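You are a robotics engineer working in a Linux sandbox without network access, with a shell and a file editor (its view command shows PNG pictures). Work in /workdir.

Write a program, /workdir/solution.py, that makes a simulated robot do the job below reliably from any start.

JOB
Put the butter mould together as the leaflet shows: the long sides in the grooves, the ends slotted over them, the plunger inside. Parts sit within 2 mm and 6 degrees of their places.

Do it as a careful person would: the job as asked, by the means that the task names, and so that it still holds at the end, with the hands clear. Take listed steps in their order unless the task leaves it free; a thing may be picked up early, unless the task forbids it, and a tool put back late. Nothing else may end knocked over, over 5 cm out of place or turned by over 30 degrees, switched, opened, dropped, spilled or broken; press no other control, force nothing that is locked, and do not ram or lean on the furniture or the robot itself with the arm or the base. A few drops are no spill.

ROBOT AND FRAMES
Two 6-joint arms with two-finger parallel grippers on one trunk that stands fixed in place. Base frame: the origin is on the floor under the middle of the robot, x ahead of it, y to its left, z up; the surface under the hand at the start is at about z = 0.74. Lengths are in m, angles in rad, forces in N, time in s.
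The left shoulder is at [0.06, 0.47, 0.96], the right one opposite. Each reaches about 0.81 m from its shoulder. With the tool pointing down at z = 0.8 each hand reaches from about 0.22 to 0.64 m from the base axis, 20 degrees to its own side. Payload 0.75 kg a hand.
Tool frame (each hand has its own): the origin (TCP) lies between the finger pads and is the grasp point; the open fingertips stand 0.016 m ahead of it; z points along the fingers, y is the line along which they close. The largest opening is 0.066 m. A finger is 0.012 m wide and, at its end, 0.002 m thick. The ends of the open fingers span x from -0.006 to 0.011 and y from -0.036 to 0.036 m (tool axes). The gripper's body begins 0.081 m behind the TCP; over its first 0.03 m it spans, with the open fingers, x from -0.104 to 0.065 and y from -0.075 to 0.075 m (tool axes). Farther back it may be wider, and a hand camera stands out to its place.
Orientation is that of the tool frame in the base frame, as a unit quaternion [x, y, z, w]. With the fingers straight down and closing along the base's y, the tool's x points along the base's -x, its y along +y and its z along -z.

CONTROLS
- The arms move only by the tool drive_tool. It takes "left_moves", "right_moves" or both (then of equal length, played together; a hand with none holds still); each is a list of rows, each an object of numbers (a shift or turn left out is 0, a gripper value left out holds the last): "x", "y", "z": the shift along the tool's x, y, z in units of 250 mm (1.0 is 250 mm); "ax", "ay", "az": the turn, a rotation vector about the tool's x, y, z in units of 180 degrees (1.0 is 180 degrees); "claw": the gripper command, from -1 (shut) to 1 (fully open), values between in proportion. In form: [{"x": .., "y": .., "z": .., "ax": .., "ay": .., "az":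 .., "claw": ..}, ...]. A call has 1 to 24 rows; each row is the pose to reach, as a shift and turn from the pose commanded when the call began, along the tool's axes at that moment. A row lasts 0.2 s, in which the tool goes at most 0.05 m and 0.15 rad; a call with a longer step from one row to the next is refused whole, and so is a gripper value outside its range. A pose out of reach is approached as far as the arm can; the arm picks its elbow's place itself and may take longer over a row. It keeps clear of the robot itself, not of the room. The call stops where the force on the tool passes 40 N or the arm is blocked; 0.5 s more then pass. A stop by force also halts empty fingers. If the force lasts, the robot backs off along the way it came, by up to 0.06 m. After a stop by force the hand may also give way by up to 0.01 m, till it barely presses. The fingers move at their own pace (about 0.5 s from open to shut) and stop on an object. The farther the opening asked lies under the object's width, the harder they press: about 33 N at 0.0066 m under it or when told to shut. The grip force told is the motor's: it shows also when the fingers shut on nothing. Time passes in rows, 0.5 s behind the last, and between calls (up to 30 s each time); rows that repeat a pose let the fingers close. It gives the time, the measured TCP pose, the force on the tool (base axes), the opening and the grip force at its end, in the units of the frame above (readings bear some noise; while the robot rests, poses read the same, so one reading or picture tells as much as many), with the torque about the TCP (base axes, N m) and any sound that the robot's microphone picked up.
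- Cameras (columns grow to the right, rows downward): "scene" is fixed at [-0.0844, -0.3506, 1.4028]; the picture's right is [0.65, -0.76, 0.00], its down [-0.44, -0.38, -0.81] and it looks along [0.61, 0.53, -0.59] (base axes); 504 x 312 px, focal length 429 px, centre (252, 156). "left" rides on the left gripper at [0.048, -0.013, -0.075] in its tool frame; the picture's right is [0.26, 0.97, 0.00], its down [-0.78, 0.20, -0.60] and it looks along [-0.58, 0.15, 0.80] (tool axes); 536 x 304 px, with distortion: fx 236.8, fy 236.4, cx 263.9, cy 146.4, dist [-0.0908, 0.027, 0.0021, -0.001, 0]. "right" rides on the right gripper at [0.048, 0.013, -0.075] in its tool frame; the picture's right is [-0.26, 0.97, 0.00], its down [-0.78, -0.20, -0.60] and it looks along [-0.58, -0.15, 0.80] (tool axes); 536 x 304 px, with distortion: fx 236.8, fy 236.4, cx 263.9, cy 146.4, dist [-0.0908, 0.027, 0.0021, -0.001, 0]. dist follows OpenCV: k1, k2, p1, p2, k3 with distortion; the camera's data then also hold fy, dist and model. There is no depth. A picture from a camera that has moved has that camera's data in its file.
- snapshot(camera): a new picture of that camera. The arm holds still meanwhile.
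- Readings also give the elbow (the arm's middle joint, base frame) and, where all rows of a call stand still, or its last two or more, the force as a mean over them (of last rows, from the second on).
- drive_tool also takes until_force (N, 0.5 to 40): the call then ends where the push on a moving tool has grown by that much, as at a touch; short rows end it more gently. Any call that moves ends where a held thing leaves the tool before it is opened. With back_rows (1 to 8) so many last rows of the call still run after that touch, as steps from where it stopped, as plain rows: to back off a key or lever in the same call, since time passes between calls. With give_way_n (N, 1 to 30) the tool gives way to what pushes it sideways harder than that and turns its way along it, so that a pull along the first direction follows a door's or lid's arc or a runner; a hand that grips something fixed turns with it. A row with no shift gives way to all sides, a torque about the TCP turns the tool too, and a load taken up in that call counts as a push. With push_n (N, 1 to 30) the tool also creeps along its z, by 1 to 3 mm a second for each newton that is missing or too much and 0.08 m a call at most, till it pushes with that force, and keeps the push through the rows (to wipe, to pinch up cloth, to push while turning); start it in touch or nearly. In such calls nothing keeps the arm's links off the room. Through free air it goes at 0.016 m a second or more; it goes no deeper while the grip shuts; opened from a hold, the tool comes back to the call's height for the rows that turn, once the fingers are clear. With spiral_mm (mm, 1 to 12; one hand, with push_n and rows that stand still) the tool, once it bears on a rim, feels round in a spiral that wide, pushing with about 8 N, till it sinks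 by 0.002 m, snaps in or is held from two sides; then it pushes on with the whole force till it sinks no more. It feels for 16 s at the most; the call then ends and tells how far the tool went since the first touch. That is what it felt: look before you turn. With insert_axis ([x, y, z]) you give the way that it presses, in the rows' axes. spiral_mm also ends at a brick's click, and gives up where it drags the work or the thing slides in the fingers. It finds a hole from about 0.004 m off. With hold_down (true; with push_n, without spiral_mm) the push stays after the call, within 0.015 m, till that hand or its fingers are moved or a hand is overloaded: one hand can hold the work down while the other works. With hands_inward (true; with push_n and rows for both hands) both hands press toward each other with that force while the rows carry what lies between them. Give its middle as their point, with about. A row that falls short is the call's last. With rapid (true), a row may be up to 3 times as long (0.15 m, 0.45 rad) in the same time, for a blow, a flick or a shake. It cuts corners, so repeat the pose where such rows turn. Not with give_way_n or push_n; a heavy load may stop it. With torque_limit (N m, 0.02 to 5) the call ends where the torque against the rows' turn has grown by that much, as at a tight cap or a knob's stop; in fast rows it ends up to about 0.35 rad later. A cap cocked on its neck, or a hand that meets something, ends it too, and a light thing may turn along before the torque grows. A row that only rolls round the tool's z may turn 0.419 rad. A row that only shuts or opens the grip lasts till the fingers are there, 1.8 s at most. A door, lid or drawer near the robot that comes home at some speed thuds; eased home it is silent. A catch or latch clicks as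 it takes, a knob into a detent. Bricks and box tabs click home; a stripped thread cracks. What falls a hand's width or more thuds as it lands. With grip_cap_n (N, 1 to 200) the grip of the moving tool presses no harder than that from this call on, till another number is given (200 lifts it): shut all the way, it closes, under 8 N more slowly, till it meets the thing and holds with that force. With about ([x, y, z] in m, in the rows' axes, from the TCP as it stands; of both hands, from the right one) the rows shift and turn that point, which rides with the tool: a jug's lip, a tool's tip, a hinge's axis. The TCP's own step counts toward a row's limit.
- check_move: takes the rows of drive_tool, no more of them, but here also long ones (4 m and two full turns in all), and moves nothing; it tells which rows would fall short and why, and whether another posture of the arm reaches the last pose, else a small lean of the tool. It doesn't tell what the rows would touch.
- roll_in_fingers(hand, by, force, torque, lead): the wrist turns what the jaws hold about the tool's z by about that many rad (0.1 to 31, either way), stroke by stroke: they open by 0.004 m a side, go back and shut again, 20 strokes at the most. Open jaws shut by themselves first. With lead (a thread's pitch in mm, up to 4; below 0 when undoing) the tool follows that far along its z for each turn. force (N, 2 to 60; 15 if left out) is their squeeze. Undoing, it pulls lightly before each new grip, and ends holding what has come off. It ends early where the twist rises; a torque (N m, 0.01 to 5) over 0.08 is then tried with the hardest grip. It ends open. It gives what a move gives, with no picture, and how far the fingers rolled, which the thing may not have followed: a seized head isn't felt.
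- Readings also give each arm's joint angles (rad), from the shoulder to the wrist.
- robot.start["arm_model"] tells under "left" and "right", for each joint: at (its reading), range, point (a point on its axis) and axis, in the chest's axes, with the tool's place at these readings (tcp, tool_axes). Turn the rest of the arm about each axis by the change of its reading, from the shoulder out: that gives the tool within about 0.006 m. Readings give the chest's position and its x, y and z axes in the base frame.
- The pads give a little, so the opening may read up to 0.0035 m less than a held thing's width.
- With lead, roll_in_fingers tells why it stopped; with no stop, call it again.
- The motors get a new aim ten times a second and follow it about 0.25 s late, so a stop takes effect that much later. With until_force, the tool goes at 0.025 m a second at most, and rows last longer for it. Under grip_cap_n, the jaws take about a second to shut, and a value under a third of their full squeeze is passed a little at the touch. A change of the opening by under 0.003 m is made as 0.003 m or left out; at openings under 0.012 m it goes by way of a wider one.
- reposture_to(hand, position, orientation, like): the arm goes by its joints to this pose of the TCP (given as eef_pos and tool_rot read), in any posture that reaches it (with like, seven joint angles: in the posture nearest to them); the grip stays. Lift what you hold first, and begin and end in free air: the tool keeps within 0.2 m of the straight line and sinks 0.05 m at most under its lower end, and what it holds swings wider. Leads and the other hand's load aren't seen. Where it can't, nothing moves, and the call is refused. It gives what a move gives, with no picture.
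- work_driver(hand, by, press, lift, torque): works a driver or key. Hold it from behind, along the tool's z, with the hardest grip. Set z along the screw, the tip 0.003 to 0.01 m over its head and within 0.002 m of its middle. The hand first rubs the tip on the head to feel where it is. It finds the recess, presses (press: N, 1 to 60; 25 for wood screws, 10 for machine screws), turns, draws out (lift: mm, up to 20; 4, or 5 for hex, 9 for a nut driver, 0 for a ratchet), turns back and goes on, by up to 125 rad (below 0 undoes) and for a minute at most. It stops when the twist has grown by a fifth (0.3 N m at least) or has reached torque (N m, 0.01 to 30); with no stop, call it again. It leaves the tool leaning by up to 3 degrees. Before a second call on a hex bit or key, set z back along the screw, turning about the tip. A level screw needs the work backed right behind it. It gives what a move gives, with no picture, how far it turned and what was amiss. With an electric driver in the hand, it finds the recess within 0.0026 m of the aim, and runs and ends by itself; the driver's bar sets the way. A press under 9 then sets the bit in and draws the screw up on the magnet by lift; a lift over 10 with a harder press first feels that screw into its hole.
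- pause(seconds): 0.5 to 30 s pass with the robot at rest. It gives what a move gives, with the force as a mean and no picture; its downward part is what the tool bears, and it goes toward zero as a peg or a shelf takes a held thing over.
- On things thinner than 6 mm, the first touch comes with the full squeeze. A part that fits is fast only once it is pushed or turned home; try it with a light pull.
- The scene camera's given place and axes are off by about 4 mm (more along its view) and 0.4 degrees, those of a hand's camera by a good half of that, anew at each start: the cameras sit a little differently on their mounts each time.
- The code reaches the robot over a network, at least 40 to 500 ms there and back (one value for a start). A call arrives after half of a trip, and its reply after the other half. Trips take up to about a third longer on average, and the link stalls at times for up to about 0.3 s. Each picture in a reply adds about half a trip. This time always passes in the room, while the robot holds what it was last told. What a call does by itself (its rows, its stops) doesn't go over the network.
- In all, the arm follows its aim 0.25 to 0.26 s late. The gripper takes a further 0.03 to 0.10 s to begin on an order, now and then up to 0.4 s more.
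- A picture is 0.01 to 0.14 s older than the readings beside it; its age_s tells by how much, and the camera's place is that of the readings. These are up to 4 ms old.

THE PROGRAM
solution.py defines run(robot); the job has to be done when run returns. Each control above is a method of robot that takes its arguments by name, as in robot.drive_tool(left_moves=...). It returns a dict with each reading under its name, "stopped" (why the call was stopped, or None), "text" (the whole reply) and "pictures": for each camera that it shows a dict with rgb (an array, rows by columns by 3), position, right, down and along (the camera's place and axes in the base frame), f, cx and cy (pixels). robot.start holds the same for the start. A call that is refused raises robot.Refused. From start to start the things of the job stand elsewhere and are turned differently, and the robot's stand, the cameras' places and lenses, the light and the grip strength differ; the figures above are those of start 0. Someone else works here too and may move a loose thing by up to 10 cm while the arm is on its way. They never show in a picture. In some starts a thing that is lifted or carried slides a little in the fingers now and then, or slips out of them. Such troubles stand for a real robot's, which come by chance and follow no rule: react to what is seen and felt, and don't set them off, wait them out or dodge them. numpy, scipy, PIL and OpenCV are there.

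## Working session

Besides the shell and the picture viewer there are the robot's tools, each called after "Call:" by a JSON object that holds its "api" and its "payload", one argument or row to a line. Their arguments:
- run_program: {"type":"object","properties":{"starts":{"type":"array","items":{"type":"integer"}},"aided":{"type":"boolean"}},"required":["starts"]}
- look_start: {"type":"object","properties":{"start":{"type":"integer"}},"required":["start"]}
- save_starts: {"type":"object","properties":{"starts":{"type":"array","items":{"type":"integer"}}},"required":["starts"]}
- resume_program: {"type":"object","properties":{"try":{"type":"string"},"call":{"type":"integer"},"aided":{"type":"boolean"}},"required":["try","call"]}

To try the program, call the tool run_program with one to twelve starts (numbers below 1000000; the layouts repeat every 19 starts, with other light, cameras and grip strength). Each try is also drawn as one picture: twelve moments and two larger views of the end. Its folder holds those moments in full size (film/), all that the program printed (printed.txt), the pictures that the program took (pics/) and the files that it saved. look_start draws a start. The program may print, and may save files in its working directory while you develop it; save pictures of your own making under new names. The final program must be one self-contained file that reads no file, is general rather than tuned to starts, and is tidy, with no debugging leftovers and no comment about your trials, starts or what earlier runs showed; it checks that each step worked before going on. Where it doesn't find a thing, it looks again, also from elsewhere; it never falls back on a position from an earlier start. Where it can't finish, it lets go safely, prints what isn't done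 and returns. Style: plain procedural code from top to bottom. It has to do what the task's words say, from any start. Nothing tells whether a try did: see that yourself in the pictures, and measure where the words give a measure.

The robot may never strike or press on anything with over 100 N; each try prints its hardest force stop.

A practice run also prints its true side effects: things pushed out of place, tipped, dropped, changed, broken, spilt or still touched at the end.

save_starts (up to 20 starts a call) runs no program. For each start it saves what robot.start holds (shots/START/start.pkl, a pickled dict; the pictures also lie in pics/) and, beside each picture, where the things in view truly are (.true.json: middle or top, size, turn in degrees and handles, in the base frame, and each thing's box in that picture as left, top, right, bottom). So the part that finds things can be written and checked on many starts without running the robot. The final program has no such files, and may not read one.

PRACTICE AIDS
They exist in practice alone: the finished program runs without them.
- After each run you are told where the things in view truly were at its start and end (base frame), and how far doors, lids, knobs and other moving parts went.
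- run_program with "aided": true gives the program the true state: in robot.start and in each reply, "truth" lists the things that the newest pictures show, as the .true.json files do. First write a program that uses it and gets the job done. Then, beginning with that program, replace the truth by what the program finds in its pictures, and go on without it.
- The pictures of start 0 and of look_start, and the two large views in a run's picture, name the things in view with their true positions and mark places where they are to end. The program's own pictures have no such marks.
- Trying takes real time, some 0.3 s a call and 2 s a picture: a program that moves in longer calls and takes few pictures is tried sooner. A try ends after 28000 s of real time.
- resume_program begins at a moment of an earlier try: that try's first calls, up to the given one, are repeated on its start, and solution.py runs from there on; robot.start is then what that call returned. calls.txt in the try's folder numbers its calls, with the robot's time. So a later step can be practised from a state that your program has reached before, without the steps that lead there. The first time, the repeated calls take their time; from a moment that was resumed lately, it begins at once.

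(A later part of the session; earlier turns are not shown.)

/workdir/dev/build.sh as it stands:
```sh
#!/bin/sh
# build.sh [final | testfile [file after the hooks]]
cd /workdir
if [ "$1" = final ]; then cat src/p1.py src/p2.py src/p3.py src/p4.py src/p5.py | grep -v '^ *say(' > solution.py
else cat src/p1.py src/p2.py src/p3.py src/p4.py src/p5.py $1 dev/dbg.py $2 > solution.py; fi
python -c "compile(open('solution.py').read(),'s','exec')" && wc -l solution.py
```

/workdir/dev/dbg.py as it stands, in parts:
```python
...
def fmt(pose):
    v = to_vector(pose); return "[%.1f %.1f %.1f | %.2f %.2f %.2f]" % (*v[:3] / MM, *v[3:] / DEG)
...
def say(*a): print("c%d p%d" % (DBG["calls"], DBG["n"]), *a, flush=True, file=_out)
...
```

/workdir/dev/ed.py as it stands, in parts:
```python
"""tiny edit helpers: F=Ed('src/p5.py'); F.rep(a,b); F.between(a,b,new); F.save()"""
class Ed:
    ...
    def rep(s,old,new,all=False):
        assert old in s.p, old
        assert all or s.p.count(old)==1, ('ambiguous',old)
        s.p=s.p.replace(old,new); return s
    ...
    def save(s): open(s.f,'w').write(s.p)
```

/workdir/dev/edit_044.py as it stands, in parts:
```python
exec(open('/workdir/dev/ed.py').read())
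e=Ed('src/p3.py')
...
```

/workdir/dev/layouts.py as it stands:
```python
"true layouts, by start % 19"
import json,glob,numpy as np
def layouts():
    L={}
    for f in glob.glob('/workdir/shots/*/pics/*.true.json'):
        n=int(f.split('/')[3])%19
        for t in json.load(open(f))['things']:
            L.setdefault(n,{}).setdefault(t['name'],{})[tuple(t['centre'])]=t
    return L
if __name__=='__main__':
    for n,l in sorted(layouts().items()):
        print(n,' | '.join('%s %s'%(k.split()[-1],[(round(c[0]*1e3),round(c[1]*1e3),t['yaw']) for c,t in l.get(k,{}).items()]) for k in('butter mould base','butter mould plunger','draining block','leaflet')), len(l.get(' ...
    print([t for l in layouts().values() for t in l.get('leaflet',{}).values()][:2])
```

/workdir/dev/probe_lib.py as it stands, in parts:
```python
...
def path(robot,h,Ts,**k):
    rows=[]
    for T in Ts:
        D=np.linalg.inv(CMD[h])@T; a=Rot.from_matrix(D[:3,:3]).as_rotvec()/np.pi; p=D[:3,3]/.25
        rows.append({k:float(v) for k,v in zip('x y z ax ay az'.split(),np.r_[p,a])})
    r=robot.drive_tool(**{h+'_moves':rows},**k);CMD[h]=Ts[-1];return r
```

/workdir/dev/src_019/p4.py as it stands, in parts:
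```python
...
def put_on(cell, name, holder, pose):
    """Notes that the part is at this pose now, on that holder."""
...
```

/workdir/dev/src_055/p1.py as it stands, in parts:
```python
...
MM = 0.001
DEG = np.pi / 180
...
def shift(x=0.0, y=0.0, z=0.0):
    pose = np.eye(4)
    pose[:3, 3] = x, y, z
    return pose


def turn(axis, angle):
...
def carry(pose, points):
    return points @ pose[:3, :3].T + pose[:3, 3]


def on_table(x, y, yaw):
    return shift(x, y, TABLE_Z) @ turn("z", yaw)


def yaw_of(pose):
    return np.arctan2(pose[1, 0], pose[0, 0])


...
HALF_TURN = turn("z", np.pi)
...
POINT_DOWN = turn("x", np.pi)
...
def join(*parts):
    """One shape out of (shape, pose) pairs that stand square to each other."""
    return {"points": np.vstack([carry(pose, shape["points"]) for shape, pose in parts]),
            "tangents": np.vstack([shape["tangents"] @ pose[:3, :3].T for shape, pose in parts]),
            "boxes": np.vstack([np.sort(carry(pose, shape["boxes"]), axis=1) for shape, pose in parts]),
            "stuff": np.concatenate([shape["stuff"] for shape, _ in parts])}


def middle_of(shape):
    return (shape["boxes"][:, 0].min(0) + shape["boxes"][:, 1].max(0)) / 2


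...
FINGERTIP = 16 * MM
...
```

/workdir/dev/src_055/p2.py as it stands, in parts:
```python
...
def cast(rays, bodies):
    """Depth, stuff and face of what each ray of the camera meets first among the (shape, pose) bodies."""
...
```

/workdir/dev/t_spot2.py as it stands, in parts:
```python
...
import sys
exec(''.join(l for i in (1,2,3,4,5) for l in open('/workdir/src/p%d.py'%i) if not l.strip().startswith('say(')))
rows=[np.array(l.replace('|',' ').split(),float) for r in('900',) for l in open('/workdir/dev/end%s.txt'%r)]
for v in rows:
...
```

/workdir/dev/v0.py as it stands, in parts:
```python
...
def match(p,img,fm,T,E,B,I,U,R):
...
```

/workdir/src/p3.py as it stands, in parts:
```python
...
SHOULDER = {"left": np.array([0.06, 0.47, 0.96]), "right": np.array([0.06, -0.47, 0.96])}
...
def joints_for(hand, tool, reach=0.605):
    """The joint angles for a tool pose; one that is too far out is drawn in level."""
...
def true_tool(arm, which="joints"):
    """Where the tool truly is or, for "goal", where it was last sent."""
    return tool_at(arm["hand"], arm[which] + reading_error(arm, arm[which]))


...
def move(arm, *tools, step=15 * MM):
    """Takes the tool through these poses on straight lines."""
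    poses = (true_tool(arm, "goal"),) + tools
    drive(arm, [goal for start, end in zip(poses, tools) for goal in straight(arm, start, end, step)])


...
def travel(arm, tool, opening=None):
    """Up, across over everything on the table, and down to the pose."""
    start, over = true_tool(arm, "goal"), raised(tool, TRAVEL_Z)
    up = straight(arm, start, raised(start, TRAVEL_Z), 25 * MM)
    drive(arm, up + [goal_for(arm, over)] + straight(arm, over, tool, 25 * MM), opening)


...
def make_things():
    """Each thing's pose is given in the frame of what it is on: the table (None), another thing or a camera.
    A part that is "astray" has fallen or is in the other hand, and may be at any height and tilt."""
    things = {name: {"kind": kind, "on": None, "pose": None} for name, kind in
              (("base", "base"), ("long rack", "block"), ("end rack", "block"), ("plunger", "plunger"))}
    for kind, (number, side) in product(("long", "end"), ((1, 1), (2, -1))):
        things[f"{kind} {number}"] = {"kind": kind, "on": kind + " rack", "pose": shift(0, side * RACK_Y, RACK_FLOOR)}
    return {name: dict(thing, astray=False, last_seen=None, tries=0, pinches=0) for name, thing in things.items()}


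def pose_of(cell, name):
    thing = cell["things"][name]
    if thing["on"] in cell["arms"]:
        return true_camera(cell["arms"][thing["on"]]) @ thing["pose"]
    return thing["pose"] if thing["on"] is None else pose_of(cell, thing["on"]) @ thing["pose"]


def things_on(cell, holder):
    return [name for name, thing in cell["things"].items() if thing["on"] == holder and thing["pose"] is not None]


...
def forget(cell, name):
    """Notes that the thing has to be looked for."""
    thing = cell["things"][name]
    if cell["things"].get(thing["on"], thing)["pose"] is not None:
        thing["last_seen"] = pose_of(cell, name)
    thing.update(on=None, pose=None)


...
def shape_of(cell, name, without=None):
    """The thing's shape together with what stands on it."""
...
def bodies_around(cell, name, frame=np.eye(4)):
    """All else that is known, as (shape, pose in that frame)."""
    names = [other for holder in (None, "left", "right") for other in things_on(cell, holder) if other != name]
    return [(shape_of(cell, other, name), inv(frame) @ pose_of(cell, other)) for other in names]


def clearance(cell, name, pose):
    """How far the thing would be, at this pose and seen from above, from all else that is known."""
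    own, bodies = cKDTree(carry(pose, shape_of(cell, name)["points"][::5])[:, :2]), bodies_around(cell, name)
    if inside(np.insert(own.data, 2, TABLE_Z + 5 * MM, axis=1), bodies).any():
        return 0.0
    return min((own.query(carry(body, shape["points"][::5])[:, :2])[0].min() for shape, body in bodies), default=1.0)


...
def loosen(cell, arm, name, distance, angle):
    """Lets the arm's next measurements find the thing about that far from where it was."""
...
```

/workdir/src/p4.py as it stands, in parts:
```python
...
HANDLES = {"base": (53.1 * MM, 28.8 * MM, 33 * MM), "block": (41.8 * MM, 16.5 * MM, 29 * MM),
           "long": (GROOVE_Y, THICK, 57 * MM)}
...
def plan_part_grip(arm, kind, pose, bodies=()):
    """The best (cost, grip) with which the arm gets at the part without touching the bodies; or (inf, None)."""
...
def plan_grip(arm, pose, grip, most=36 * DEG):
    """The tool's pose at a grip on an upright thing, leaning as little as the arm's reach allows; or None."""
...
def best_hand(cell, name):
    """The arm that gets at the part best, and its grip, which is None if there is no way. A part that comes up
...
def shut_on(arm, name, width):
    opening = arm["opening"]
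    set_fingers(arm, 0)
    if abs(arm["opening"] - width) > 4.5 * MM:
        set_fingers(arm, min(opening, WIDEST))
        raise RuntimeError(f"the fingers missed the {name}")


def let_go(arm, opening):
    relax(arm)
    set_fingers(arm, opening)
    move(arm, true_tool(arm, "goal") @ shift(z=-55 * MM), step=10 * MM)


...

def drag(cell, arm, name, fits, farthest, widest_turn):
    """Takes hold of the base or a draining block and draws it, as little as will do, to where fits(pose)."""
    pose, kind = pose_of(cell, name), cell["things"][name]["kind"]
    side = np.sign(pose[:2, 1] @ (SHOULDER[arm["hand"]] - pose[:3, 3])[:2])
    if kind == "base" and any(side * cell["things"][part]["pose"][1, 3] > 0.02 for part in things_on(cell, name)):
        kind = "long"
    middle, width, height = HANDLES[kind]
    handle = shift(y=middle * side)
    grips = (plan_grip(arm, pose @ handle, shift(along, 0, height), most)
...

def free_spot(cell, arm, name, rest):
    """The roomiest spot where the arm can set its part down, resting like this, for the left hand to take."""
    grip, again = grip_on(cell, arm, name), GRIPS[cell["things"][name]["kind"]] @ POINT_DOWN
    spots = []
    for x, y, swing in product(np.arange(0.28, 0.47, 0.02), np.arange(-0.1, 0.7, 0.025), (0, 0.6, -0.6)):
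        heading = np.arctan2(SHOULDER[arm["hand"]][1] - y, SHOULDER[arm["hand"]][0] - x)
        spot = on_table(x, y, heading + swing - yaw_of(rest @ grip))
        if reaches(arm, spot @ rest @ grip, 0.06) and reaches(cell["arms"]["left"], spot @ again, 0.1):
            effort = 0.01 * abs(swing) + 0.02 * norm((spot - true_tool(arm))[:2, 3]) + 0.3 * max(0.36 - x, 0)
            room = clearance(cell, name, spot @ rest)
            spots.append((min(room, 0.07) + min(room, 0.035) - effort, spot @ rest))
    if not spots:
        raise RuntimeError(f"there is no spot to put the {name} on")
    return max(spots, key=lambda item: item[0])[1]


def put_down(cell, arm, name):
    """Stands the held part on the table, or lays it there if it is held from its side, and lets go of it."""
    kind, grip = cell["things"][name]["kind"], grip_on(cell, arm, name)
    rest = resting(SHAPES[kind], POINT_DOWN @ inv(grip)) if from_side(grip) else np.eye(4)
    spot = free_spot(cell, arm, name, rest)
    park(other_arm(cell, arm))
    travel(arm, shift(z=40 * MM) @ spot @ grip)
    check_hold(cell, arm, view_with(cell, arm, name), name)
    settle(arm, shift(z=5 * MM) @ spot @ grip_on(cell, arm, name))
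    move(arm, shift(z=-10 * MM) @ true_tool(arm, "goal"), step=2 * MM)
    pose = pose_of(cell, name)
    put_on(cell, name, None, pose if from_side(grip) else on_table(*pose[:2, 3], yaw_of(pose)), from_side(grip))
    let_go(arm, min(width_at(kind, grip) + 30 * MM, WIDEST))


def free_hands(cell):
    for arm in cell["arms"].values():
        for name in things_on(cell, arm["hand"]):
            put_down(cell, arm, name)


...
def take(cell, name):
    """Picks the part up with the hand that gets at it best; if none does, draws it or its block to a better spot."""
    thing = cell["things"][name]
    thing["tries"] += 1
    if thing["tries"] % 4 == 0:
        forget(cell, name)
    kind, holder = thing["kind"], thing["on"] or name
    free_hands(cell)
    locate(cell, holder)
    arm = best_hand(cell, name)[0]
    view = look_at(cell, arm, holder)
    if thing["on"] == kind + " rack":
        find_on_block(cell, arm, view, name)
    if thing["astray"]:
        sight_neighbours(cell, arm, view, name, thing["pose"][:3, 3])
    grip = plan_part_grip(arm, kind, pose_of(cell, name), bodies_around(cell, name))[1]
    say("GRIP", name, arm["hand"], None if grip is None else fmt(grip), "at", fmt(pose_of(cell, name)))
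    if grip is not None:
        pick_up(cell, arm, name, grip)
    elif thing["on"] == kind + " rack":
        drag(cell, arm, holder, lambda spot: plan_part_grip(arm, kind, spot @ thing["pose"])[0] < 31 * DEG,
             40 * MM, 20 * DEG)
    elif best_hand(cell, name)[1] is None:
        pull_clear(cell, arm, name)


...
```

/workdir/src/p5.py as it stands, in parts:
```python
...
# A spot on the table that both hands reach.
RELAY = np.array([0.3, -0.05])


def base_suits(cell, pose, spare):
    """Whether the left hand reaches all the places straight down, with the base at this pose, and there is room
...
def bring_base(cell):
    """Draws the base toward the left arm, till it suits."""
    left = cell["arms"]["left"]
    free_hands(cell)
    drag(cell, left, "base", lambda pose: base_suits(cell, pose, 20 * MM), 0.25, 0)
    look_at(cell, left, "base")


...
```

```bash
cd /workdir && cat > dev/t_plan.py <<'E'
"planner dead ends over layouts x displacements. t_plan.py [thing]"
import sys,copy
sys.path.insert(0,'/workdir/dev')
from layouts import layouts
from multiprocessing import Pool
exec(''.join(l for i in (1,2,3,4,5) for l in open('/workdir/src/p%d.py'%i) if not l.strip().startswith('say(')))
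LAY=layouts()
def make_cell(n):
    l=LAY[n]; arms={h:{"hand":h,"joints":joints_for(h,shift(.33,.47*(1 if h=="left" else -1),1.0)@HALF_TURN@POINT_DOWN),"errors":np.zeros(24),"seen_at":np.zeros(6),"mount":np.eye(4),"anchor":None} for h in SHOULDER}
    cell={"things":make_things(),"arms":arms}
    for name,key in(("base","butter mould base"),("plunger","butter mould plunger"),("long rack","long mould side"),("end rack","short mould end")):
        T=list(l[key].values()); c=np.mean([t['centre'] for t in T],0); cell["things"][name]["pose"]=on_table(c[0],c[1],T[0]['yaw']*DEG)
    return cell
def cases(name):
    for n in range(19):
        for far,way in product((0.06,0.1),range(0,360,30)):
            cell=make_cell(n); p=shift(far*np.cos(way*DEG),far*np.sin(way*DEG))@cell["things"][name]["pose"]
            if min(clearance(cell,name,shift(*(p-cell["things"][name]["pose"])[:3,3]*s)@cell["things"][name]["pose"]) for s in(.5,1))>5*MM:
                cell["things"][name]["pose"]=p; yield (n,far,way),cell
class Planned(Exception): pass
def close_in(*a,**k): raise Planned()
def try_drag(cell,f):
    try: f()
    except Planned: return 'ok'
    except RuntimeError as e: return str(e)
def check_base(item):
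    key,cell=item; left=cell["arms"]["left"]; p=pose_of(cell,"base")
    if base_suits(cell,p,4*MM): return key,'fine',p
    return key,try_drag(cell,lambda: bring_base(cell)),p
def check_part(item,kind):
    key,cell=item; out=[]
    for name in [n for n,t in cell["things"].items() if t["kind"]==kind]:
        arm,grip=best_hand(cell,name); th=cell["things"][name]
        if grip is not None: out.append('fine')
        elif kind=="plunger": out.append('no grip')
        else: out.append(try_drag(cell,lambda: drag(cell, arm, th["on"], lambda spot: plan_part_grip(arm, kind, spot @ th["pose"])[0] < 31 * DEG,40 * MM, 20 * DEG)))
    return key,' / '.join(sorted(out)),pose_of(cell,th["on"] or name)
def job(a):
    what,item=a
    return check_base(item) if what=="base" else check_part(item,what)
if __name__=='__main__':
    from collections import Counter
    for moved,what in [a.split(':') for a in sys.argv[1:]]:
        R=Pool(8).map(job,[(what,i) for i in cases(moved.replace('_',' '))])
        print('==',moved,what,Counter(r[1] for r in R))
        print('  '.join('%d/%d/%d(%.0f,%.0f)'%(k[0],k[1]*100,k[2],*p[:2,3]/MM) for k,r,p in R if "can't" in r or 'no grip' in r))
E
nproc; time python dev/t_plan.py base:base plunger:base plunger:plunger
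```

```text
2
== base base Counter({'ok': 272, 'fine': 119, "the base can't be brought within reach": 18})
5/10/0(636,156)  5/10/330(623,106)  7/6/0(552,83)  7/6/30(544,113)  7/6/150(440,113)  7/6/270(492,23)  7/6/300(522,31)  7/6/330(544,53)  7/10/0(592,83)  7/10/330(579,33)  10/10/270(496,-37)  10/10/300(546,-24)  10/10/330(583,13)  13/6/0(571,136)  13/6/30(563,166)  13/10/0(611,136)  13/10/30(598,186)  18/10/60(606,200)
== plunger base Counter({'ok': 289, 'fine': 82, "the base can't be brought within reach": 9})
4/10/240(506,120)  7/6/180(492,83)  7/6/210(492,83)  7/10/180(492,83)  7/10/330(492,83)  13/6/210(511,136)  13/10/210(511,136)  18/10/210(556,113)  18/10/240(556,113)
== plunger plunger Counter({'fine': 380})

real	0m45.784s
user	1m10.928s
sys	0m0.366s
```

```bash
cd /workdir && time python dev/t_plan.py end_rack:end long_rack:long end_rack:base base:end base:plunger
```

```text
== end_rack end Counter({'fine / fine': 357, 'fine / ok': 44, "the end rack can't be brought within reach / the end rack can't be brought within reach": 28, "fine / the end rack can't be brought within reach": 6, "ok / the end rack can't be brought within reach": 5, 'ok / ok': 1})
3/6/0(698,-194)  3/6/30(689,-164)  3/6/60(668,-142)  3/6/90(637,-134)  3/10/0(737,-194)  3/10/30(724,-144)  3/10/60(688,-107)  3/10/90(637,-94)  3/10/330(724,-244)  4/10/30(687,-116)  4/10/60(650,-79)  8/6/30(669,-73)  8/6/60(647,-51)  8/10/0(717,-103)  8/10/30(704,-53)  8/10/60(667,-16)  8/10/90(617,-3)  9/10/0(626,-75)  9/10/30(613,-25)  11/6/0(680,-96)  11/6/30(671,-66)  11/6/60(650,-44)  11/6/90(619,-36)  11/6/330(671,-126)  11/10/0(719,-96)  11/10/30(706,-46)  11/10/60(670,-9)  11/10/90(619,5)  11/10/330(706,-146)  15/10/0(741,-278)  15/10/30(728,-228)  17/6/0(722,-216)  17/6/30(713,-186)  17/6/60(692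,-164)  17/10/0(761,-216)  17/10/30(748,-166)  17/10/60(712,-129)  17/10/90(662,-116)  17/10/330(748,-266)
== long_rack long Counter({'fine / fine': 406, 'fine / ok': 5, 'ok / ok': 1})

== end_rack base Counter({'ok': 353, 'fine': 87, "the base can't be brought within reach": 1})
13/10/120(511,136)
== base end Counter({'fine / fine': 337, 'fine / ok': 72})

== base plunger Counter({'fine': 409})

real	1m34.508s
user	2m34.084s
sys	0m0.506s
```

```bash
cd /workdir && grep -h -B0 "sight.*moved" runs/0[2-5]*/dbg.txt /dev/null | head -0; python - <<'E'
import glob,re,numpy as np
# big jumps of things at sightings
for f in sorted(glob.glob('/workdir/runs/0[2-5]*/dbg.txt')):
    out=[]
    for l in open(f):
        m=re.match(r'c(\d+) p\d+ sight (\w+) (base|plunger|end rack|long rack) ok .* m([\d.]+) .*moved \[(\S+) (\S+) \S+ \| \S+ \S+ (\S+)\]',l)
        if m and np.hypot(float(m[5]),float(m[6]))>28 and float(m[4])>0.8: out.append('c%s %s %.0f/%.0f°'%(m[1],m[3],np.hypot(float(m[5]),float(m[6])),float(m[7])))
    if out: print(f.split('/')[3],'; '.join(out))
E
```

```text
020_start17 c11 base 91/1°
028_start3 c498 plunger 147/17°
028_start7 c227 plunger 57/1°
030_start1 c21 base 68/-1°
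030_start13 c21 base 94/-1°
031_start30 c245 end rack 33/12°
035_start43 c569 plunger 65/-0°
035_start47 c250 plunger 61/-2°
035_start51 c273 plunger 84/-0°
038_start106 c21 base 89/-0°
039_start114 c405 plunger 52/-0°
039_start115 c21 base 116/1°
041_start203 c11 base 84/0°
042_start203 c424 base 42/-10°
045_start302 c507 plunger 61/0°
045_start306 c11 base 100/0°
045_start307 c845 base 36/13°
049_start301 c191 base 38/10°; c335 base 88/1°
049_start307 c671 plunger 36/1°; c688 plunger 49/-1°
053_start125 c21 base 88/-0°
053_start207 c21 base 54/0°
053_start558 c27 long rack 620/47°
054_start306 c322 plunger 62/-1°
054_start311 c13 plunger 60/-5°; c35 base 85/-0°; c82 plunger 149/6°
054_start315 c364 base 29/18°; c368 base 52/-18°
054_start515 c47 base 62/5°
054_start558 c31 base 58/1°
059_start217 c21 base 61/2°
059_start230 c32 base 99/-0°
059_start262 c294 plunger 66/0°
```

```bash
cd /workdir && cat > dev/t_plan2.py <<'E'
import sys
sys.argv=sys.argv[:1]; __name__='x'
exec(open('/workdir/dev/t_plan.py').read())
bad={'base':"5/10/0 5/10/330 7/6/0 7/6/30 7/6/150 7/6/270 7/6/300 7/6/330 7/10/0 7/10/330 10/10/270 10/10/300 10/10/330 13/6/0 13/6/30 13/10/0 13/10/30 18/10/60".split(),
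'plunger':"4/10/240 7/6/180 7/6/210 7/10/180 7/10/330 13/6/210 13/10/210 18/10/210 18/10/240".split()}
for moved in bad:
  for k,cell in cases(moved):
    key='%d/%d/%d'%(k[0],k[1]*100,k[2])
    if key in bad[moved]:
        out=[]
        for gone in([],['plunger'],['plunger','end rack','long rack']):
            c=copy.deepcopy(cell)
            for g in gone: c['things'][g]['pose']=None
            out.append(check_base((k,c))[1][-9:])
        p=pose_of(cell,'base'); print(moved,key,np.round(p[:2,3]/MM),round(yaw_of(p)/DEG),'left %.3f right %.3f'%tuple(norm((p[:3,3]-s)[:2]) for s in SHOULDER.values()),out)
E
python dev/t_plan2.py
```

```text
base 5/10/0 [636. 156.] -108 left 0.656 right 0.851 ['hin reach', 'hin reach', 'hin reach']
base 5/10/330 [623. 106.] -108 left 0.670 right 0.805 ['hin reach', 'hin reach', 'hin reach']
base 7/6/0 [552.  83.] -16 left 0.626 right 0.740 ['hin reach', 'ok', 'ok']
base 7/6/30 [544. 113.] -16 left 0.601 right 0.758 ['hin reach', 'ok', 'ok']
base 7/6/150 [440. 113.] -16 left 0.521 right 0.696 ['hin reach', 'ok', 'ok']
base 7/6/270 [492.  23.] -16 left 0.622 right 0.655 ['hin reach', 'ok', 'ok']
base 7/6/300 [522.  31.] -16 left 0.637 right 0.682 ['hin reach', 'ok', 'ok']
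base 7/6/330 [544.  53.] -16 left 0.639 right 0.713 ['hin reach', 'ok', 'ok']
base 7/10/0 [592.  83.] -16 left 0.658 right 0.767 ['hin reach', 'ok', 'ok']
base 7/10/330 [579.  33.] -16 left 0.678 right 0.722 ['hin reach', 'ok', 'ok']
base 10/10/270 [496. -37.] -146 left 0.669 right 0.614 ['hin reach', 'hin reach', 'hin reach']
base 10/10/300 [546. -24.] -146 left 0.693 right 0.660 ['hin reach', 'hin reach', 'hin reach']
base 10/10/330 [583.  13.] -146 left 0.694 right 0.712 ['hin reach', 'hin reach', 'hin reach']
base 13/6/0 [571. 136.] 108 left 0.610 right 0.793 ['hin reach', 'ok', 'ok']
base 13/6/30 [563. 166.] 108 left 0.588 right 0.811 ['hin reach', 'ok', 'ok']
base 13/10/0 [611. 136.] 108 left 0.644 right 0.819 ['hin reach', 'ok', 'ok']
base 13/10/30 [598. 186.] 108 left 0.608 right 0.848 ['hin reach', 'ok', 'ok']
base 18/10/60 [606. 200.] 124 left 0.609 right 0.864 ['hin reach', 'ok', 'ok']
plunger 4/10/240 [506. 120.] -179 left 0.567 right 0.740 ['hin reach', 'ok', 'ok']
plunger 7/6/180 [492.  83.] -16 left 0.580 right 0.702 ['hin reach', 'ok', 'ok']
plunger 7/6/210 [492.  83.] -16 left 0.580 right 0.702 ['hin reach', 'ok', 'ok']
plunger 7/10/180 [492.  83.] -16 left 0.580 right 0.702 ['hin reach', 'ok', 'ok']
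plunger 7/10/330 [492.  83.] -16 left 0.580 right 0.702 ['hin reach', 'ok', 'ok']
plunger 13/6/210 [511. 136.] 108 left 0.561 right 0.755 ['hin reach', 'ok', 'ok']
plunger 13/10/210 [511. 136.] 108 left 0.561 right 0.755 ['hin reach', 'ok', 'ok']
plunger 18/10/210 [556. 113.] 124 left 0.611 right 0.765 ['hin reach', 'ok', 'ok']
plunger 18/10/240 [556. 113.] 124 left 0.611 right 0.765 ['hin reach', 'ok', 'ok']
```

```bash
cd /workdir && cp -r src dev/src_060 && python - <<'E'
exec(open('/workdir/dev/ed.py').read())
e=Ed('src/p4.py')
a=open('src/p4.py').read()
old=a[a.index('def drag(cell'):a.index('def free_spot')]
new='''def plan_drag(cell, arm, name, fits, farthest, widest_turn=0.0):
    """The nearest pose that fits and to which the thing can be drawn toward the arm past all else; or None."""
    pose = pose_of(cell, name)
    x, y, _ = SHOULDER[arm["hand"]] - pose[:3, 3]
    room = min(clearance(cell, name, pose) - 2 * MM, 25 * MM)
    moves = product(np.arange(0, farthest + MM, 10 * MM), np.arange(-60, 61, 20) * DEG,
                    np.arange(-widest_turn, widest_turn + DEG, 5 * DEG))
    for far, way, twist in sorted(moves, key=lambda move: move[0] + 0.002 * abs(move[1]) + 0.1 * abs(move[2])):
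        step = far * np.array([np.cos(np.arctan2(y, x) + way), np.sin(np.arctan2(y, x) + way)])
        path = [shift(*step * share) @ pose @ turn("z", twist * share) for share in (0.25, 0.5, 0.75, 1)]
        if fits(path[-1]) and min(clearance(cell, name, spot) for spot in path) > room:
            return path[-1]
    return None


def plan_handle(cell, arm, name):
    """The grip by which to draw the base or a draining block, or None, and the fingers' width and opening."""
    pose, kind = pose_of(cell, name), cell["things"][name]["kind"]
    side = np.sign(pose[:2, 1] @ (SHOULDER[arm["hand"]] - pose[:3, 3])[:2])
    if kind == "base" and any(side * cell["things"][part]["pose"][1, 3] > 0.02 for part in things_on(cell, name)):
        kind = "long"
    middle, width, height = HANDLES[kind]
    handle = shift(y=middle * side)
    grips = (plan_grip(arm, pose @ handle, shift(along, 0, height), most)
             for along, most in ((0, 0), (20 * MM, 0), (30 * MM, 36 * DEG)))
    grip = next((handle @ grip for grip in grips if grip is not None), None)
    return grip, width, width + (23 * MM if kind == "long" else 7 * MM)


def drag(cell, arm, name, goal):
    """Takes hold of the base or a draining block and draws it to the goal."""
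    pose = pose_of(cell, name)
    grip, width, opening = plan_handle(cell, arm, name)
    if goal is None or grip is None:
        raise RuntimeError(f"the {name} can't be brought within reach")
    close_in(cell, arm, name, grip, opening)
    move(arm, true_tool(arm, "goal") @ shift(z=3 * MM), step=MM)
    shut_on(arm, name, width)
    held = inv(true_tool(arm)) @ pose_of(cell, name)
    move(arm, goal @ inv(pose) @ true_tool(arm, "goal"), step=8 * MM)
    pose = true_tool(arm) @ held
    cell["things"][name]["pose"] = on_table(*pose[:2, 3], yaw_of(pose))
    loosen(cell, arm, name, 5 * MM, 2 * DEG)
    let_go(arm, opening)


def pull(cell, arm, name, step):
    """Sets the shut fingertips on the middle of a thing that can't be gripped, and draws them by the step."""
    shape, pose = shape_of(cell, name), pose_of(cell, name)
    middle = carry(pose, middle_of(shape))
    top = 1 - cast(np.array([[0, 0, 1.0]]), [(shape, inv(shift(*middle[:2], 1) @ POINT_DOWN) @ pose)])[0][0]
    x, y, _ = SHOULDER[arm["hand"]] - middle
    spot = shift(*middle[:2], max(top, middle[2])) @ turn("z", np.arctan2(y, x))
    grip = plan_grip(arm, spot, np.eye(4), 45 * DEG)
    if grip is None:
        raise RuntimeError(f"the {name} is out of reach")
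    tool = spot @ grip @ shift(z=-FINGERTIP)
    travel(arm, shift(z=25 * MM) @ tool, 0)
    move(arm, shift(z=-7 * MM) @ tool, shift(z=-10 * MM) @ shift(*step) @ tool, step=5 * MM)
    move(arm, shift(z=50 * MM) @ true_tool(arm, "goal"))
    put_on(cell, name, None, shift(*step) @ pose)


def pull_clear(cell, arm, name):
    """Pulls a fallen part that is hemmed in toward open table."""
    middle = carry(pose_of(cell, name), middle_of(shape_of(cell, name)))
    crowd = np.vstack([carry(body, other["points"]) for other, body in bodies_around(cell, name)])

    def unease(step):
        far = norm(middle + step - SHOULDER[arm["hand"]])
        return (np.exp(-norm((crowd - middle - step)[:, :2], axis=1) / 0.04).mean() + 10 * max(far - 0.5, 0) ** 2
                + 10 * max(0.33 - middle[0] - step[0], 0) ** 2)

    pull(cell, arm, name, min((turn("z", way * DEG)[:3, 0] * 60 * MM for way in range(0, 360, 20)), key=unease))
    forget(cell, name)


'''
new=new.replace('''    put_on(cell, name, None, shift(*step) @ pose)
''','').replace('def pull(cell, arm, name, step):','def pull(cell, arm, name, step):')
e.rep(old,new)
e.rep('''def free_spot(cell, arm, name, rest):''','''def free_spot(cell, arm, name, rest, least_y):''')
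e.rep('np.arange(-0.1, 0.7, 0.025)','np.arange(least_y, 0.7, 0.025)')
e.rep('def put_down(cell, arm, name):','def put_down(cell, arm, name, least_y=-0.1):')
e.rep('spot = free_spot(cell, arm, name, rest)','spot = free_spot(cell, arm, name, rest, least_y)')
e.rep('''        drag(cell, arm, holder, lambda spot: plan_part_grip(arm, kind, spot @ thing["pose"])[0] < 31 * DEG,
             40 * MM, 20 * DEG)
''','''        goal = plan_drag(cell, arm, holder, lambda spot: plan_part_grip(arm, kind, spot @ thing["pose"])[0] < 31 * DEG,
                         40 * MM, 20 * DEG)
        drag(cell, arm, holder, goal)
''')
e.save()
e=Ed('src/p5.py')
e.rep('''    """Draws the base toward the left arm, till it suits."""
    left = cell["arms"]["left"]
    free_hands(cell)
    drag(cell, left, "base", lambda pose: base_suits(cell, pose, 20 * MM), 0.25, 0)
    look_at(cell, left, "base")
''','''    """Draws the base toward the left arm, till it suits. Where there is no way, the plunger is set aside first.
    A base too far off to take hold of is pulled nearer with the fingertips, which catch in its groove."""
    left = cell["arms"]["left"]
    free_hands(cell)
    goal = plan_drag(cell, left, "base", lambda pose: base_suits(cell, pose, 20 * MM), 0.3)
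    if goal is None and "plunger" in things_on(cell, None) and pose_of(cell, "plunger")[1, 3] < ASIDE_Y - 20 * MM:
        fetch(cell, "plunger")
        put_down(cell, left, "plunger", ASIDE_Y)
    elif goal is not None and plan_handle(cell, left, "base")[0] is None and not things_on(cell, "base"):
        way = (goal - pose_of(cell, "base"))[:3, 3]
        pull(cell, left, "base", way * min(90 * MM / norm(way), 1))
    else:
        drag(cell, left, "base", goal)
    look_at(cell, left, "base")
''')
e.rep('''RELAY = np.array([0.3, -0.05])
''','''RELAY = np.array([0.3, -0.05])
# How far to the left a part is out of the base's way.
ASIDE_Y = 0.4
''')
e.save()
E
cat > dev/t_plan3.py <<'E'
"simulate bring_base geometrically"
import sys
args=sys.argv[1:]; __name__='x'
exec(open('/workdir/dev/t_plan.py').read())
def look_at(*a): pass
def fetch(cell,name):
    arm,grip=best_hand(cell,name); assert grip is not None
    cell["log"].append("fetch"+arm["hand"][0]); left=cell["arms"]["left"]
    tool=pose_of(cell,name)@grip; left["joints"]=joints_for("left",shift(z=.04)@tool); cell["things"][name].update(on="left",pose=inv(grip))
def put_down(cell,arm,name,least_y):
    s=free_spot(cell,arm,name,np.eye(4),least_y); cell["things"][name].update(on=None,pose=s); cell["log"].append("put(%.0f,%.0f;%.0f)"%(*s[:2,3]/MM,clearance(cell,name,s)/MM))
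def pull(cell,arm,name,step):
    p=pose_of(cell,name); x,y,_=SHOULDER["left"]-p[:3,3]; g=plan_grip(arm,shift(*p[:2,3],.762)@turn("z",np.arctan2(y,x)),np.eye(4),45*DEG)
    if g is None: raise RuntimeError("pull out of reach")
    cell["things"][name]["pose"]=shift(*step*0.66)@p; cell["log"].append("pull%.0f"%(np.arccos(-g[2,2])/DEG))
def drag(cell,arm,name,goal):
    if goal is None or plan_handle(cell,arm,name)[0] is None: raise RuntimeError("DEAD")
    cell["things"][name]["pose"]=goal; cell["log"].append("drag")
def job(item):
    key,cell=item; cell["log"]=[]
    try:
        for _ in range(6):
            if base_suits(cell,pose_of(cell,"base"),4*MM): break
            bring_base(cell)
        else: cell["log"].append("LOOP")
        if len(cell["log"])>1: cell["log"]+=[str(np.round(pose_of(cell,"base")[:2,3]/MM))]+[n+" NOGRIP" for n in("plunger","long 1","long 2") if best_hand(cell,n)[1] is None]
    except RuntimeError as t: cell["log"].append(str(t))
    return key,cell["log"]
for moved in args:
    R=[job(i) for i in cases(moved.replace('_',' '))]
    print('==',moved,len(R))
    for k,l in R:
        if l not in([],['drag']): print('%d/%d/%d'%(k[0],k[1]*100,k[2]),*l)
E
time python dev/t_plan3.py base plunger
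```

```text
== base 409
5/10/0 pull21 drag [522. 218.]
5/10/330 pull24 drag [506. 182.]
7/6/0 fetchl put(400,400;88) drag [450. 163.]
7/6/30 fetchl put(400,400;88) drag [463. 172.]
7/6/300 fetchl put(400,400;88) drag [421. 127.]
7/10/0 fetchl put(400,400;88) drag [463. 177.]
7/10/330 fetchl put(400,400;88) drag [441. 149.]
10/10/270 pull24 drag [437. 111.]
10/10/300 pull33 drag [442. 106.]
10/10/330 pull33 drag [463. 118.]
13/6/0 fetchl put(400,400;81) drag [487. 191.]
13/6/30 fetchl put(400,400;81) drag [494. 207.]
13/10/0 fetchl put(400,400;81) drag [491. 209.]
13/10/30 fetchl put(400,400;81) drag [509. 233.]
18/10/60 fetchl put(440,400;77) drag [487. 213.]
== plunger 380
4/10/240 fetchl put(420,400;71) drag [459. 157.]
7/6/180 fetchl put(400,400;88) drag [432. 136.]
7/6/210 fetchl put(400,400;88) drag [432. 136.]
7/10/180 fetchl put(400,400;88) drag [432. 136.]
7/10/330 fetchl put(400,400;84) drag [432. 136.]
13/6/210 fetchl put(400,400;81) drag [463. 172.]
13/10/210 fetchl put(400,400;81) drag [463. 172.]
18/10/210 fetchl put(440,400;77) drag [467. 177.]
18/10/240 fetchl put(440,400;77) drag [467. 177.]
real	1m40.059s
user	1m38.235s
sys	0m0.154s
```

```bash
cd /workdir && cat > dev/t_plan4.py <<'E'
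import sys
args=sys.argv[1:]; sys.argv=sys.argv[:1]
src=open('/workdir/dev/t_plan3.py').read().split('for moved in args')[0].replace('args=sys.argv[1:];','')
exec(src)
for moved in args:
    out=[]
    for k,cell in cases(moved):
        p0=pose_of(cell,"base"); key,l=job((k,cell)); p=pose_of(cell,"base")
        if p[0,3]<0.39 and l or norm((p-p0)[:2,3])>0.2 or any('DEAD' in x or 'LOOP' in x or 'NOGRIP' in x for x in l): out.append('%d/%d/%d (%.0f,%.0f)->(%.0f,%.0f) %s'%(k[0],k[1]*100,k[2],*p0[:2,3]/MM,*p[:2,3]/MM,' '.join(l)))
    print('\n'.join(out))
E
python dev/t_plan4.py base plunger
```

```text
Traceback (most recent call last):
  File "/workdir/dev/t_plan4.py", line 4, in <module>
    exec(src)
    ~~~~^^^^^
  File "<string>", line 3
    __name__='x'
IndentationError: unexpected indent
```

```bash
cd /workdir && sed -i "s/.replace('args=sys.argv\[1:\];','')/.replace('args=sys.argv[1:]; ','')/" dev/t_plan4.py && python dev/t_plan4.py base plunger
```

```text
0/10/210 (387,103)->(386,143) drag
1/10/0 (653,90)->(476,203) drag
1/10/300 (603,3)->(436,147) drag
1/10/330 (640,40)->(455,177) drag
3/10/180 (359,114)->(359,154) drag
7/6/150 (440,113)->(180,128) drag
7/6/180 (432,83)->(270,162) drag
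7/6/210 (440,53)->(245,155) drag
7/6/270 (492,23)->(231,150) drag
7/6/330 (544,53)->(263,159) drag
7/10/180 (392,83)->(327,159) drag
7/10/210 (405,33)->(300,166) drag
8/10/180 (384,120)->(372,148) drag
15/6/150 (371,103)->(371,153) drag
15/6/180 (363,73)->(367,153) drag
15/10/150 (336,123)->(324,161) drag
15/10/180 (323,73)->(302,161) drag
18/10/0 (656,113)->(440,155) drag
18/10/30 (643,163)->(425,193) drag
18/10/300 (606,26)->(443,159) drag
18/10/330 (643,63)->(470,183) drag
4/10/270 (506,120)->(354,170) drag
7/6/330 (492,83)->(260,176) drag
10/10/240 (496,63)->(266,161) drag
10/10/270 (496,63)->(328,220) drag
15/10/210 (423,73)->(255,161) drag
15/10/240 (423,73)->(201,189) drag
15/10/270 (423,73)->(342,162) drag
18/6/240 (556,113)->(344,173) drag
```

```bash
cd /workdir && python - <<'E'
exec(open('/workdir/dev/ed.py').read())
e=Ed('src/p5.py')
e.rep('''    left = cell["arms"]["left"]
    free_hands(cell)
    goal = plan_drag(cell, left, "base", lambda pose: base_suits(cell, pose, 20 * MM), 0.3)
''','''    left, least_x = cell["arms"]["left"], min(WELL_ON_TABLE, pose_of(cell, "base")[0, 3] - 25 * MM)
    free_hands(cell)
    goal = plan_drag(cell, left, "base", lambda pose: pose[0, 3] > least_x and base_suits(cell, pose, 20 * MM), 0.25)
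''')
e.rep('''# How far to the left a part is out of the base's way.
ASIDE_Y = 0.4
''','''# How far ahead the base is well clear of the table's edge, and how far to the left a part is out of its way.
WELL_ON_TABLE, ASIDE_Y = 0.37, 0.4
''')
e.save()
E
python dev/t_plan4.py base plunger; python dev/t_plan3.py base plunger | awk '{print $2}' | sort | uniq -c
```

```text
0/10/210 (387,103)->(386,143) drag
1/10/0 (653,90)->(476,203) drag
1/10/300 (603,3)->(436,147) drag
1/10/330 (640,40)->(455,177) drag
3/10/180 (359,114)->(359,154) drag
8/10/180 (384,120)->(372,148) drag
15/6/150 (371,103)->(371,153) drag
15/6/180 (363,73)->(367,153) drag
15/10/150 (336,123)->(324,161) drag
15/10/180 (323,73)->(302,161) drag
18/10/0 (656,113)->(440,155) drag
18/10/30 (643,163)->(425,193) drag
18/10/300 (606,26)->(443,159) drag
18/10/330 (643,63)->(470,183) drag
15/10/270 (423,73)->(377,184) drag
      1 base
     33 fetchl
      1 plunger
      1 pull21
      2 pull24
      2 pull33
```

```bash
cd /workdir && diff -r dev/src_060 src | head -170; cat dev/r5.py dev/drops2.py | head -60
```

```text
diff -r dev/src_060/p4.py src/p4.py
189,190c189,205
< def drag(cell, arm, name, fits, farthest, widest_turn):
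<     """Takes hold of the base or a draining block and draws it, as little as will do, to where fits(pose)."""
---
> def plan_drag(cell, arm, name, fits, farthest, widest_turn=0.0):
>     """The nearest pose that fits and to which the thing can be drawn toward the arm past all else; or None."""
>     pose = pose_of(cell, name)
>     x, y, _ = SHOULDER[arm["hand"]] - pose[:3, 3]
>     room = min(clearance(cell, name, pose) - 2 * MM, 25 * MM)
>     moves = product(np.arange(0, farthest + MM, 10 * MM), np.arange(-60, 61, 20) * DEG,
>                     np.arange(-widest_turn, widest_turn + DEG, 5 * DEG))
>     for far, way, twist in sorted(moves, key=lambda move: move[0] + 0.002 * abs(move[1]) + 0.1 * abs(move[2])):
>         step = far * np.array([np.cos(np.arctan2(y, x) + way), np.sin(np.arctan2(y, x) + way)])
>         path = [shift(*step * share) @ pose @ turn("z", twist * share) for share in (0.25, 0.5, 0.75, 1)]
>         if fits(path[-1]) and min(clearance(cell, name, spot) for spot in path) > room:
>             return path[-1]
>     return None
> 
> 
> def plan_handle(cell, arm, name):
>     """The grip by which to draw the base or a draining block, or None, and the fingers' width and opening."""
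200,209c215,222
<     x, y, _ = SHOULDER[arm["hand"]] - pose[:3, 3]
<     room = min(clearance(cell, name, pose) - 2 * MM, 25 * MM)
<     moves = product(np.arange(0, farthest + MM, 10 * MM), np.arange(-60, 61, 20) * DEG,
<                     np.arange(-widest_turn, widest_turn + DEG, 5 * DEG))
<     for far, way, twist in sorted(moves, key=lambda move: move[0] + 0.002 * abs(move[1]) + 0.1 * abs(move[2])):
<         step = far * np.array([np.cos(np.arctan2(y, x) + way), np.sin(np.arctan2(y, x) + way)])
<         path = [shift(*step * share) @ pose @ turn("z", twist * share) for share in (0.25, 0.5, 0.75, 1)]
<         if grip is not None and fits(path[-1]) and min(clearance(cell, name, spot) for spot in path) > room:
<             break
<     else:
---
>     return grip, width, width + (23 * MM if kind == "long" else 7 * MM)
> 
> 
> def drag(cell, arm, name, goal):
>     """Takes hold of the base or a draining block and draws it to the goal."""
>     pose = pose_of(cell, name)
>     grip, width, opening = plan_handle(cell, arm, name)
>     if goal is None or grip is None:
211d223
<     opening = width + (23 * MM if kind == "long" else 7 * MM)
216c228
<     move(arm, path[-1] @ inv(pose) @ true_tool(arm, "goal"), step=8 * MM)
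---
>     move(arm, goal @ inv(pose) @ true_tool(arm, "goal"), step=8 * MM)
223,224c235,236
< def pull_clear(cell, arm, name):
<     """Sets the shut fingertips on a fallen part that can't be gripped, and draws it toward open table."""
---
> def pull(cell, arm, name, step):
>     """Sets the shut fingertips on the middle of a thing that can't be gripped, and draws them by the step."""
228,235d239
<     crowd = np.vstack([carry(body, other["points"]) for other, body in bodies_around(cell, name)])
< 
<     def unease(step):
<         far = norm(middle + step - SHOULDER[arm["hand"]])
<         return (np.exp(-norm((crowd - middle - step)[:, :2], axis=1) / 0.04).mean() + 10 * max(far - 0.5, 0) ** 2
<                 + 10 * max(0.33 - middle[0] - step[0], 0) ** 2)
< 
<     step = min((turn("z", way * DEG)[:3, 0] * 60 * MM for way in range(0, 360, 20)), key=unease)
244a249,261
> 
> 
> def pull_clear(cell, arm, name):
>     """Pulls a fallen part that is hemmed in toward open table."""
>     middle = carry(pose_of(cell, name), middle_of(shape_of(cell, name)))
>     crowd = np.vstack([carry(body, other["points"]) for other, body in bodies_around(cell, name)])
> 
>     def unease(step):
>         far = norm(middle + step - SHOULDER[arm["hand"]])
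>         return (np.exp(-norm((crowd - middle - step)[:, :2], axis=1) / 0.04).mean() + 10 * max(far - 0.5, 0) ** 2
>                 + 10 * max(0.33 - middle[0] - step[0], 0) ** 2)
> 
>     pull(cell, arm, name, min((turn("z", way * DEG)[:3, 0] * 60 * MM for way in range(0, 360, 20)), key=unease))
248c265
< def free_spot(cell, arm, name, rest):
---
> def free_spot(cell, arm, name, rest, least_y):
252c269
<     for x, y, swing in product(np.arange(0.28, 0.47, 0.02), np.arange(-0.1, 0.7, 0.025), (0, 0.6, -0.6)):
---
>     for x, y, swing in product(np.arange(0.28, 0.47, 0.02), np.arange(least_y, 0.7, 0.025), (0, 0.6, -0.6)):
264c281
< def put_down(cell, arm, name):
---
> def put_down(cell, arm, name, least_y=-0.1):
268c285
<     spot = free_spot(cell, arm, name, rest)
---
>     spot = free_spot(cell, arm, name, rest, least_y)
363,364c380,382
<         drag(cell, arm, holder, lambda spot: plan_part_grip(arm, kind, spot @ thing["pose"])[0] < 31 * DEG,
<              40 * MM, 20 * DEG)
---
>         goal = plan_drag(cell, arm, holder, lambda spot: plan_part_grip(arm, kind, spot @ thing["pose"])[0] < 31 * DEG,
>                          40 * MM, 20 * DEG)
>         drag(cell, arm, holder, goal)
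diff -r dev/src_060/p5.py src/p5.py
31a32,33
> # How far ahead the base is well clear of the table's edge, and how far to the left a part is out of its way.
> WELL_ON_TABLE, ASIDE_Y = 0.37, 0.4
46,47c48,50
<     """Draws the base toward the left arm, till it suits."""
<     left = cell["arms"]["left"]
---
>     """Draws the base toward the left arm, till it suits. Where there is no way, the plunger is set aside first.
>     A base too far off to take hold of is pulled nearer with the fingertips, which catch in its groove."""
>     left, least_x = cell["arms"]["left"], min(WELL_ON_TABLE, pose_of(cell, "base")[0, 3] - 25 * MM)
49c52,60
<     drag(cell, left, "base", lambda pose: base_suits(cell, pose, 20 * MM), 0.25, 0)
---
>     goal = plan_drag(cell, left, "base", lambda pose: pose[0, 3] > least_x and base_suits(cell, pose, 20 * MM), 0.25)
>     if goal is None and "plunger" in things_on(cell, None) and pose_of(cell, "plunger")[1, 3] < ASIDE_Y - 20 * MM:
>         fetch(cell, "plunger")
>         put_down(cell, left, "plunger", ASIDE_Y)
>     elif goal is not None and plan_handle(cell, left, "base")[0] is None and not things_on(cell, "base"):
>         way = (goal - pose_of(cell, "base"))[:3, 3]
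>         pull(cell, left, "base", way * min(90 * MM / norm(way), 1))
>     else:
>         drag(cell, left, "base", goal)


RESUME=("054_start310",347); RETRIES=4


# practice: two of the five parts are let fall somewhere over the base, on the move
_fit_in_real, FELL = fit_in, {}
def fit_in(cell, name, place):
    if not FELL:
        for n in RNG.choice(["long 1", "long 2", "end 1", "end 2", "plunger"], 2, replace=False, p=[.15, .15, .2, .2, .3]): FELL[str(n)] = False
    if FELL.get(name) is False:
        FELL[name] = True
        arm = cell["arms"]["left"]; park(cell["arms"]["right"])
        base = pose_of(cell, "base"); tool = tool_over(cell, name, mouth_of(cell, name, place), 0)
        tool = tool @ turn("z", RNG.uniform(-.5, .5)); tool[:3, 3] = carry(base, RNG.uniform(-1, 1, 3) * [.09, .07, 0]); tool[2, 3] = TRAVEL_Z
        while not reaches(arm, tool): tool[:2, 3] += .005 * np.array([-.8, .6])
        way = RNG.uniform(0, 6.3); v = .02 * np.array([np.cos(way), np.sin(way)])
        travel(arm, tool)
        claw = float(2 * (arm["opening"] + .008) / WIDEST - 1)
        rows = [dict(x=float(v[0] * i / .25), y=float(v[1] * i / .25), claw=claw) for i in (.3, 1, 1.5, 1.5)]
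        cell["robot"].drive_tool(left_moves=rows)
        o = cell["robot"].drive_tool(left_moves=[{"claw": -1.0}] * 3); o["stopped"] = "INJECTED drop of " + name
        take_readings(arm, o)
    return _fit_in_real(cell, name, place)
_persist = persist
def persist(cell, step, attempts): return _persist(cell, step, min(attempts, 10))
```

```bash
cd /workdir && cat > dev/t_plan5.py <<'E'
import sys
__name__='x'
exec(open('/workdir/dev/t_plan.py').read())
bad="3/6/0 3/6/30 3/6/60 3/6/90 3/10/0 3/10/30 3/10/60 3/10/90 3/10/330 4/10/30 4/10/60 8/6/30 8/6/60 8/10/0 8/10/30 8/10/60 8/10/90 9/10/0 9/10/30 11/6/0 11/6/30 11/6/60 11/6/90 11/6/330 11/10/0 11/10/30 11/10/60 11/10/90 11/10/330 15/10/0 15/10/30 17/6/0 17/6/30 17/6/60 17/10/0 17/10/30 17/10/60 17/10/90 17/10/330".split()
for k,cell in cases("end rack"):
    key='%d/%d/%d'%(k[0],k[1]*100,k[2])
    if key in bad:
        out=[]
        for name in("end 1","end 2"):
            arm,grip=best_hand(cell,name); th=cell["things"][name]
            if grip is not None: out.append('fine'); continue
            g=plan_drag(cell,arm,"end rack",lambda spot: plan_part_grip(arm,"end",spot@th["pose"])[0]<31*DEG,.14,20*DEG)
            out.append('%s handle %s goal %s'%(arm["hand"],plan_handle(cell,arm,"end rack")[0] is not None,None if g is None else round(norm((g-pose_of(cell,"end rack"))[:2,3])/MM)))
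        print(key,out)
E
timeout 550 python dev/t_plan5.py
```

```text
3/6/0 ['right handle False goal 60', 'right handle False goal 40']
3/6/30 ['right handle False goal 70', 'right handle False goal 50']
3/6/60 ['right handle False goal 70', 'right handle False goal 30']
3/6/90 ['right handle True goal 70', 'right handle True goal 10']
3/10/0 ['right handle False goal 110', 'right handle False goal 70']
3/10/30 ['right handle False goal 110', 'right handle False goal 90']
3/10/60 ['right handle False goal 100', 'right handle False goal 80']
3/10/90 ['right handle False goal 70', 'right handle False goal 50']
3/10/330 ['right handle False goal 60', 'right handle False goal 40']
4/10/30 ['right handle True goal 60', 'right handle True goal 40']
4/10/60 ['right handle True goal 70', 'fine']
8/6/30 ['right handle True goal 70', 'fine']
8/6/60 ['right handle True goal 70', 'fine']
8/10/0 ['right handle False goal 90', 'right handle False goal 70']
8/10/30 ['right handle False goal 110', 'right handle False goal 80']
8/10/60 ['left handle False goal None', 'right handle False goal 80']
8/10/90 ['left handle False goal None', 'right handle False goal 50']
9/10/0 ['right handle True goal 50', 'right handle True goal 30']
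9/10/30 ['fine', 'right handle False goal 50']
11/6/0 ['right handle False goal 100', 'right handle False goal 60']
11/6/30 ['right handle False goal 90', 'right handle False goal 60']
11/6/60 ['right handle False goal 90', 'right handle False goal 70']
11/6/90 ['right handle False goal 70', 'right handle False goal 40']
11/6/330 ['right handle True goal 50', 'right handle True goal 30']
11/10/0 ['right handle False goal 110', 'right handle False goal 80']
11/10/30 ['right handle False goal 130', 'right handle False goal 100']
11/10/60 ['left handle False goal None', 'right handle False goal 100']
11/10/90 ['fine', 'right handle False goal 70']
11/10/330 ['right handle False goal 100', 'right handle False goal 50']
15/10/0 ['right handle True goal 50', 'fine']
15/10/30 ['right handle True goal 50', 'right handle True goal 30']
17/6/0 ['right handle False goal 60', 'right handle False goal 40']
17/6/30 ['right handle False goal 70', 'right handle False goal 50']
17/6/60 ['right handle False goal 60', 'right handle False goal 30']
17/10/0 ['right handle False goal 120', 'right handle False goal 80']
17/10/30 ['right handle False goal 110', 'right handle False goal 80']
17/10/60 ['right handle False goal 100', 'right handle False goal 80']
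17/10/90 ['right handle False goal 100', 'right handle False goal 40']
17/10/330 ['right handle False goal 70', 'right handle False goal 50']
```

```bash
cd /workdir && cat > dev/r6.py <<'E'


# practice: the base is first shoved out of gripping reach (layouts 5 and 10 only), and the run ends after one long side
_first_look = first_look
def first_look(cell):
    _first_look(cell)
    arm, pose = cell["arms"]["left"], pose_of(cell, "base")
    way = (pose[:3, 3] - SHOULDER["left"]) * [1, 1, 0]; far = norm(way); way /= far
    across = pose[:3, 1] * np.sign(pose[:3, 1] @ way)
    if across @ way < 0.9: return
    look_at(cell, arm, "base"); pose = pose_of(cell, "base")
    spot = shift(*(pose[:3, 3] - across * 0.085 + [0, 0, 0.014])) @ turn("z", np.arctan2(-across[1], -across[0]))
    tool = spot @ POINT_DOWN @ turn("y", -22 * DEG) @ shift(z=-FINGERTIP)
    push = min(0.018 + 0.68 - far, 0.018 + (0.625 - pose[0, 3]) / across[0])
    travel(arm, shift(z=25 * MM) @ tool, 0)
    move(arm, tool, shift(*across * push) @ tool, shift(*across * (push - 0.015)) @ tool, step=5 * MM)
    move(arm, shift(z=60 * MM) @ true_tool(arm, "goal"))
    look_at(cell, arm, "base"); say("NOTE shoved", fmt(pose_of(cell, "base")))
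    global assemble_all
    cell["short"] = True
_pull = pull
def pull(cell, arm, name, step):
    say("NOTE pull", name, step / MM, fmt(pose_of(cell, name))); _pull(cell, arm, name, step)
_next_step = next_step
def next_step(cell):
    if cell.get("short") and things_on(cell, "base"): return False
    return _next_step(cell)
E
dev/build.sh "" dev/r6.py
```

```text
2207 solution.py
```

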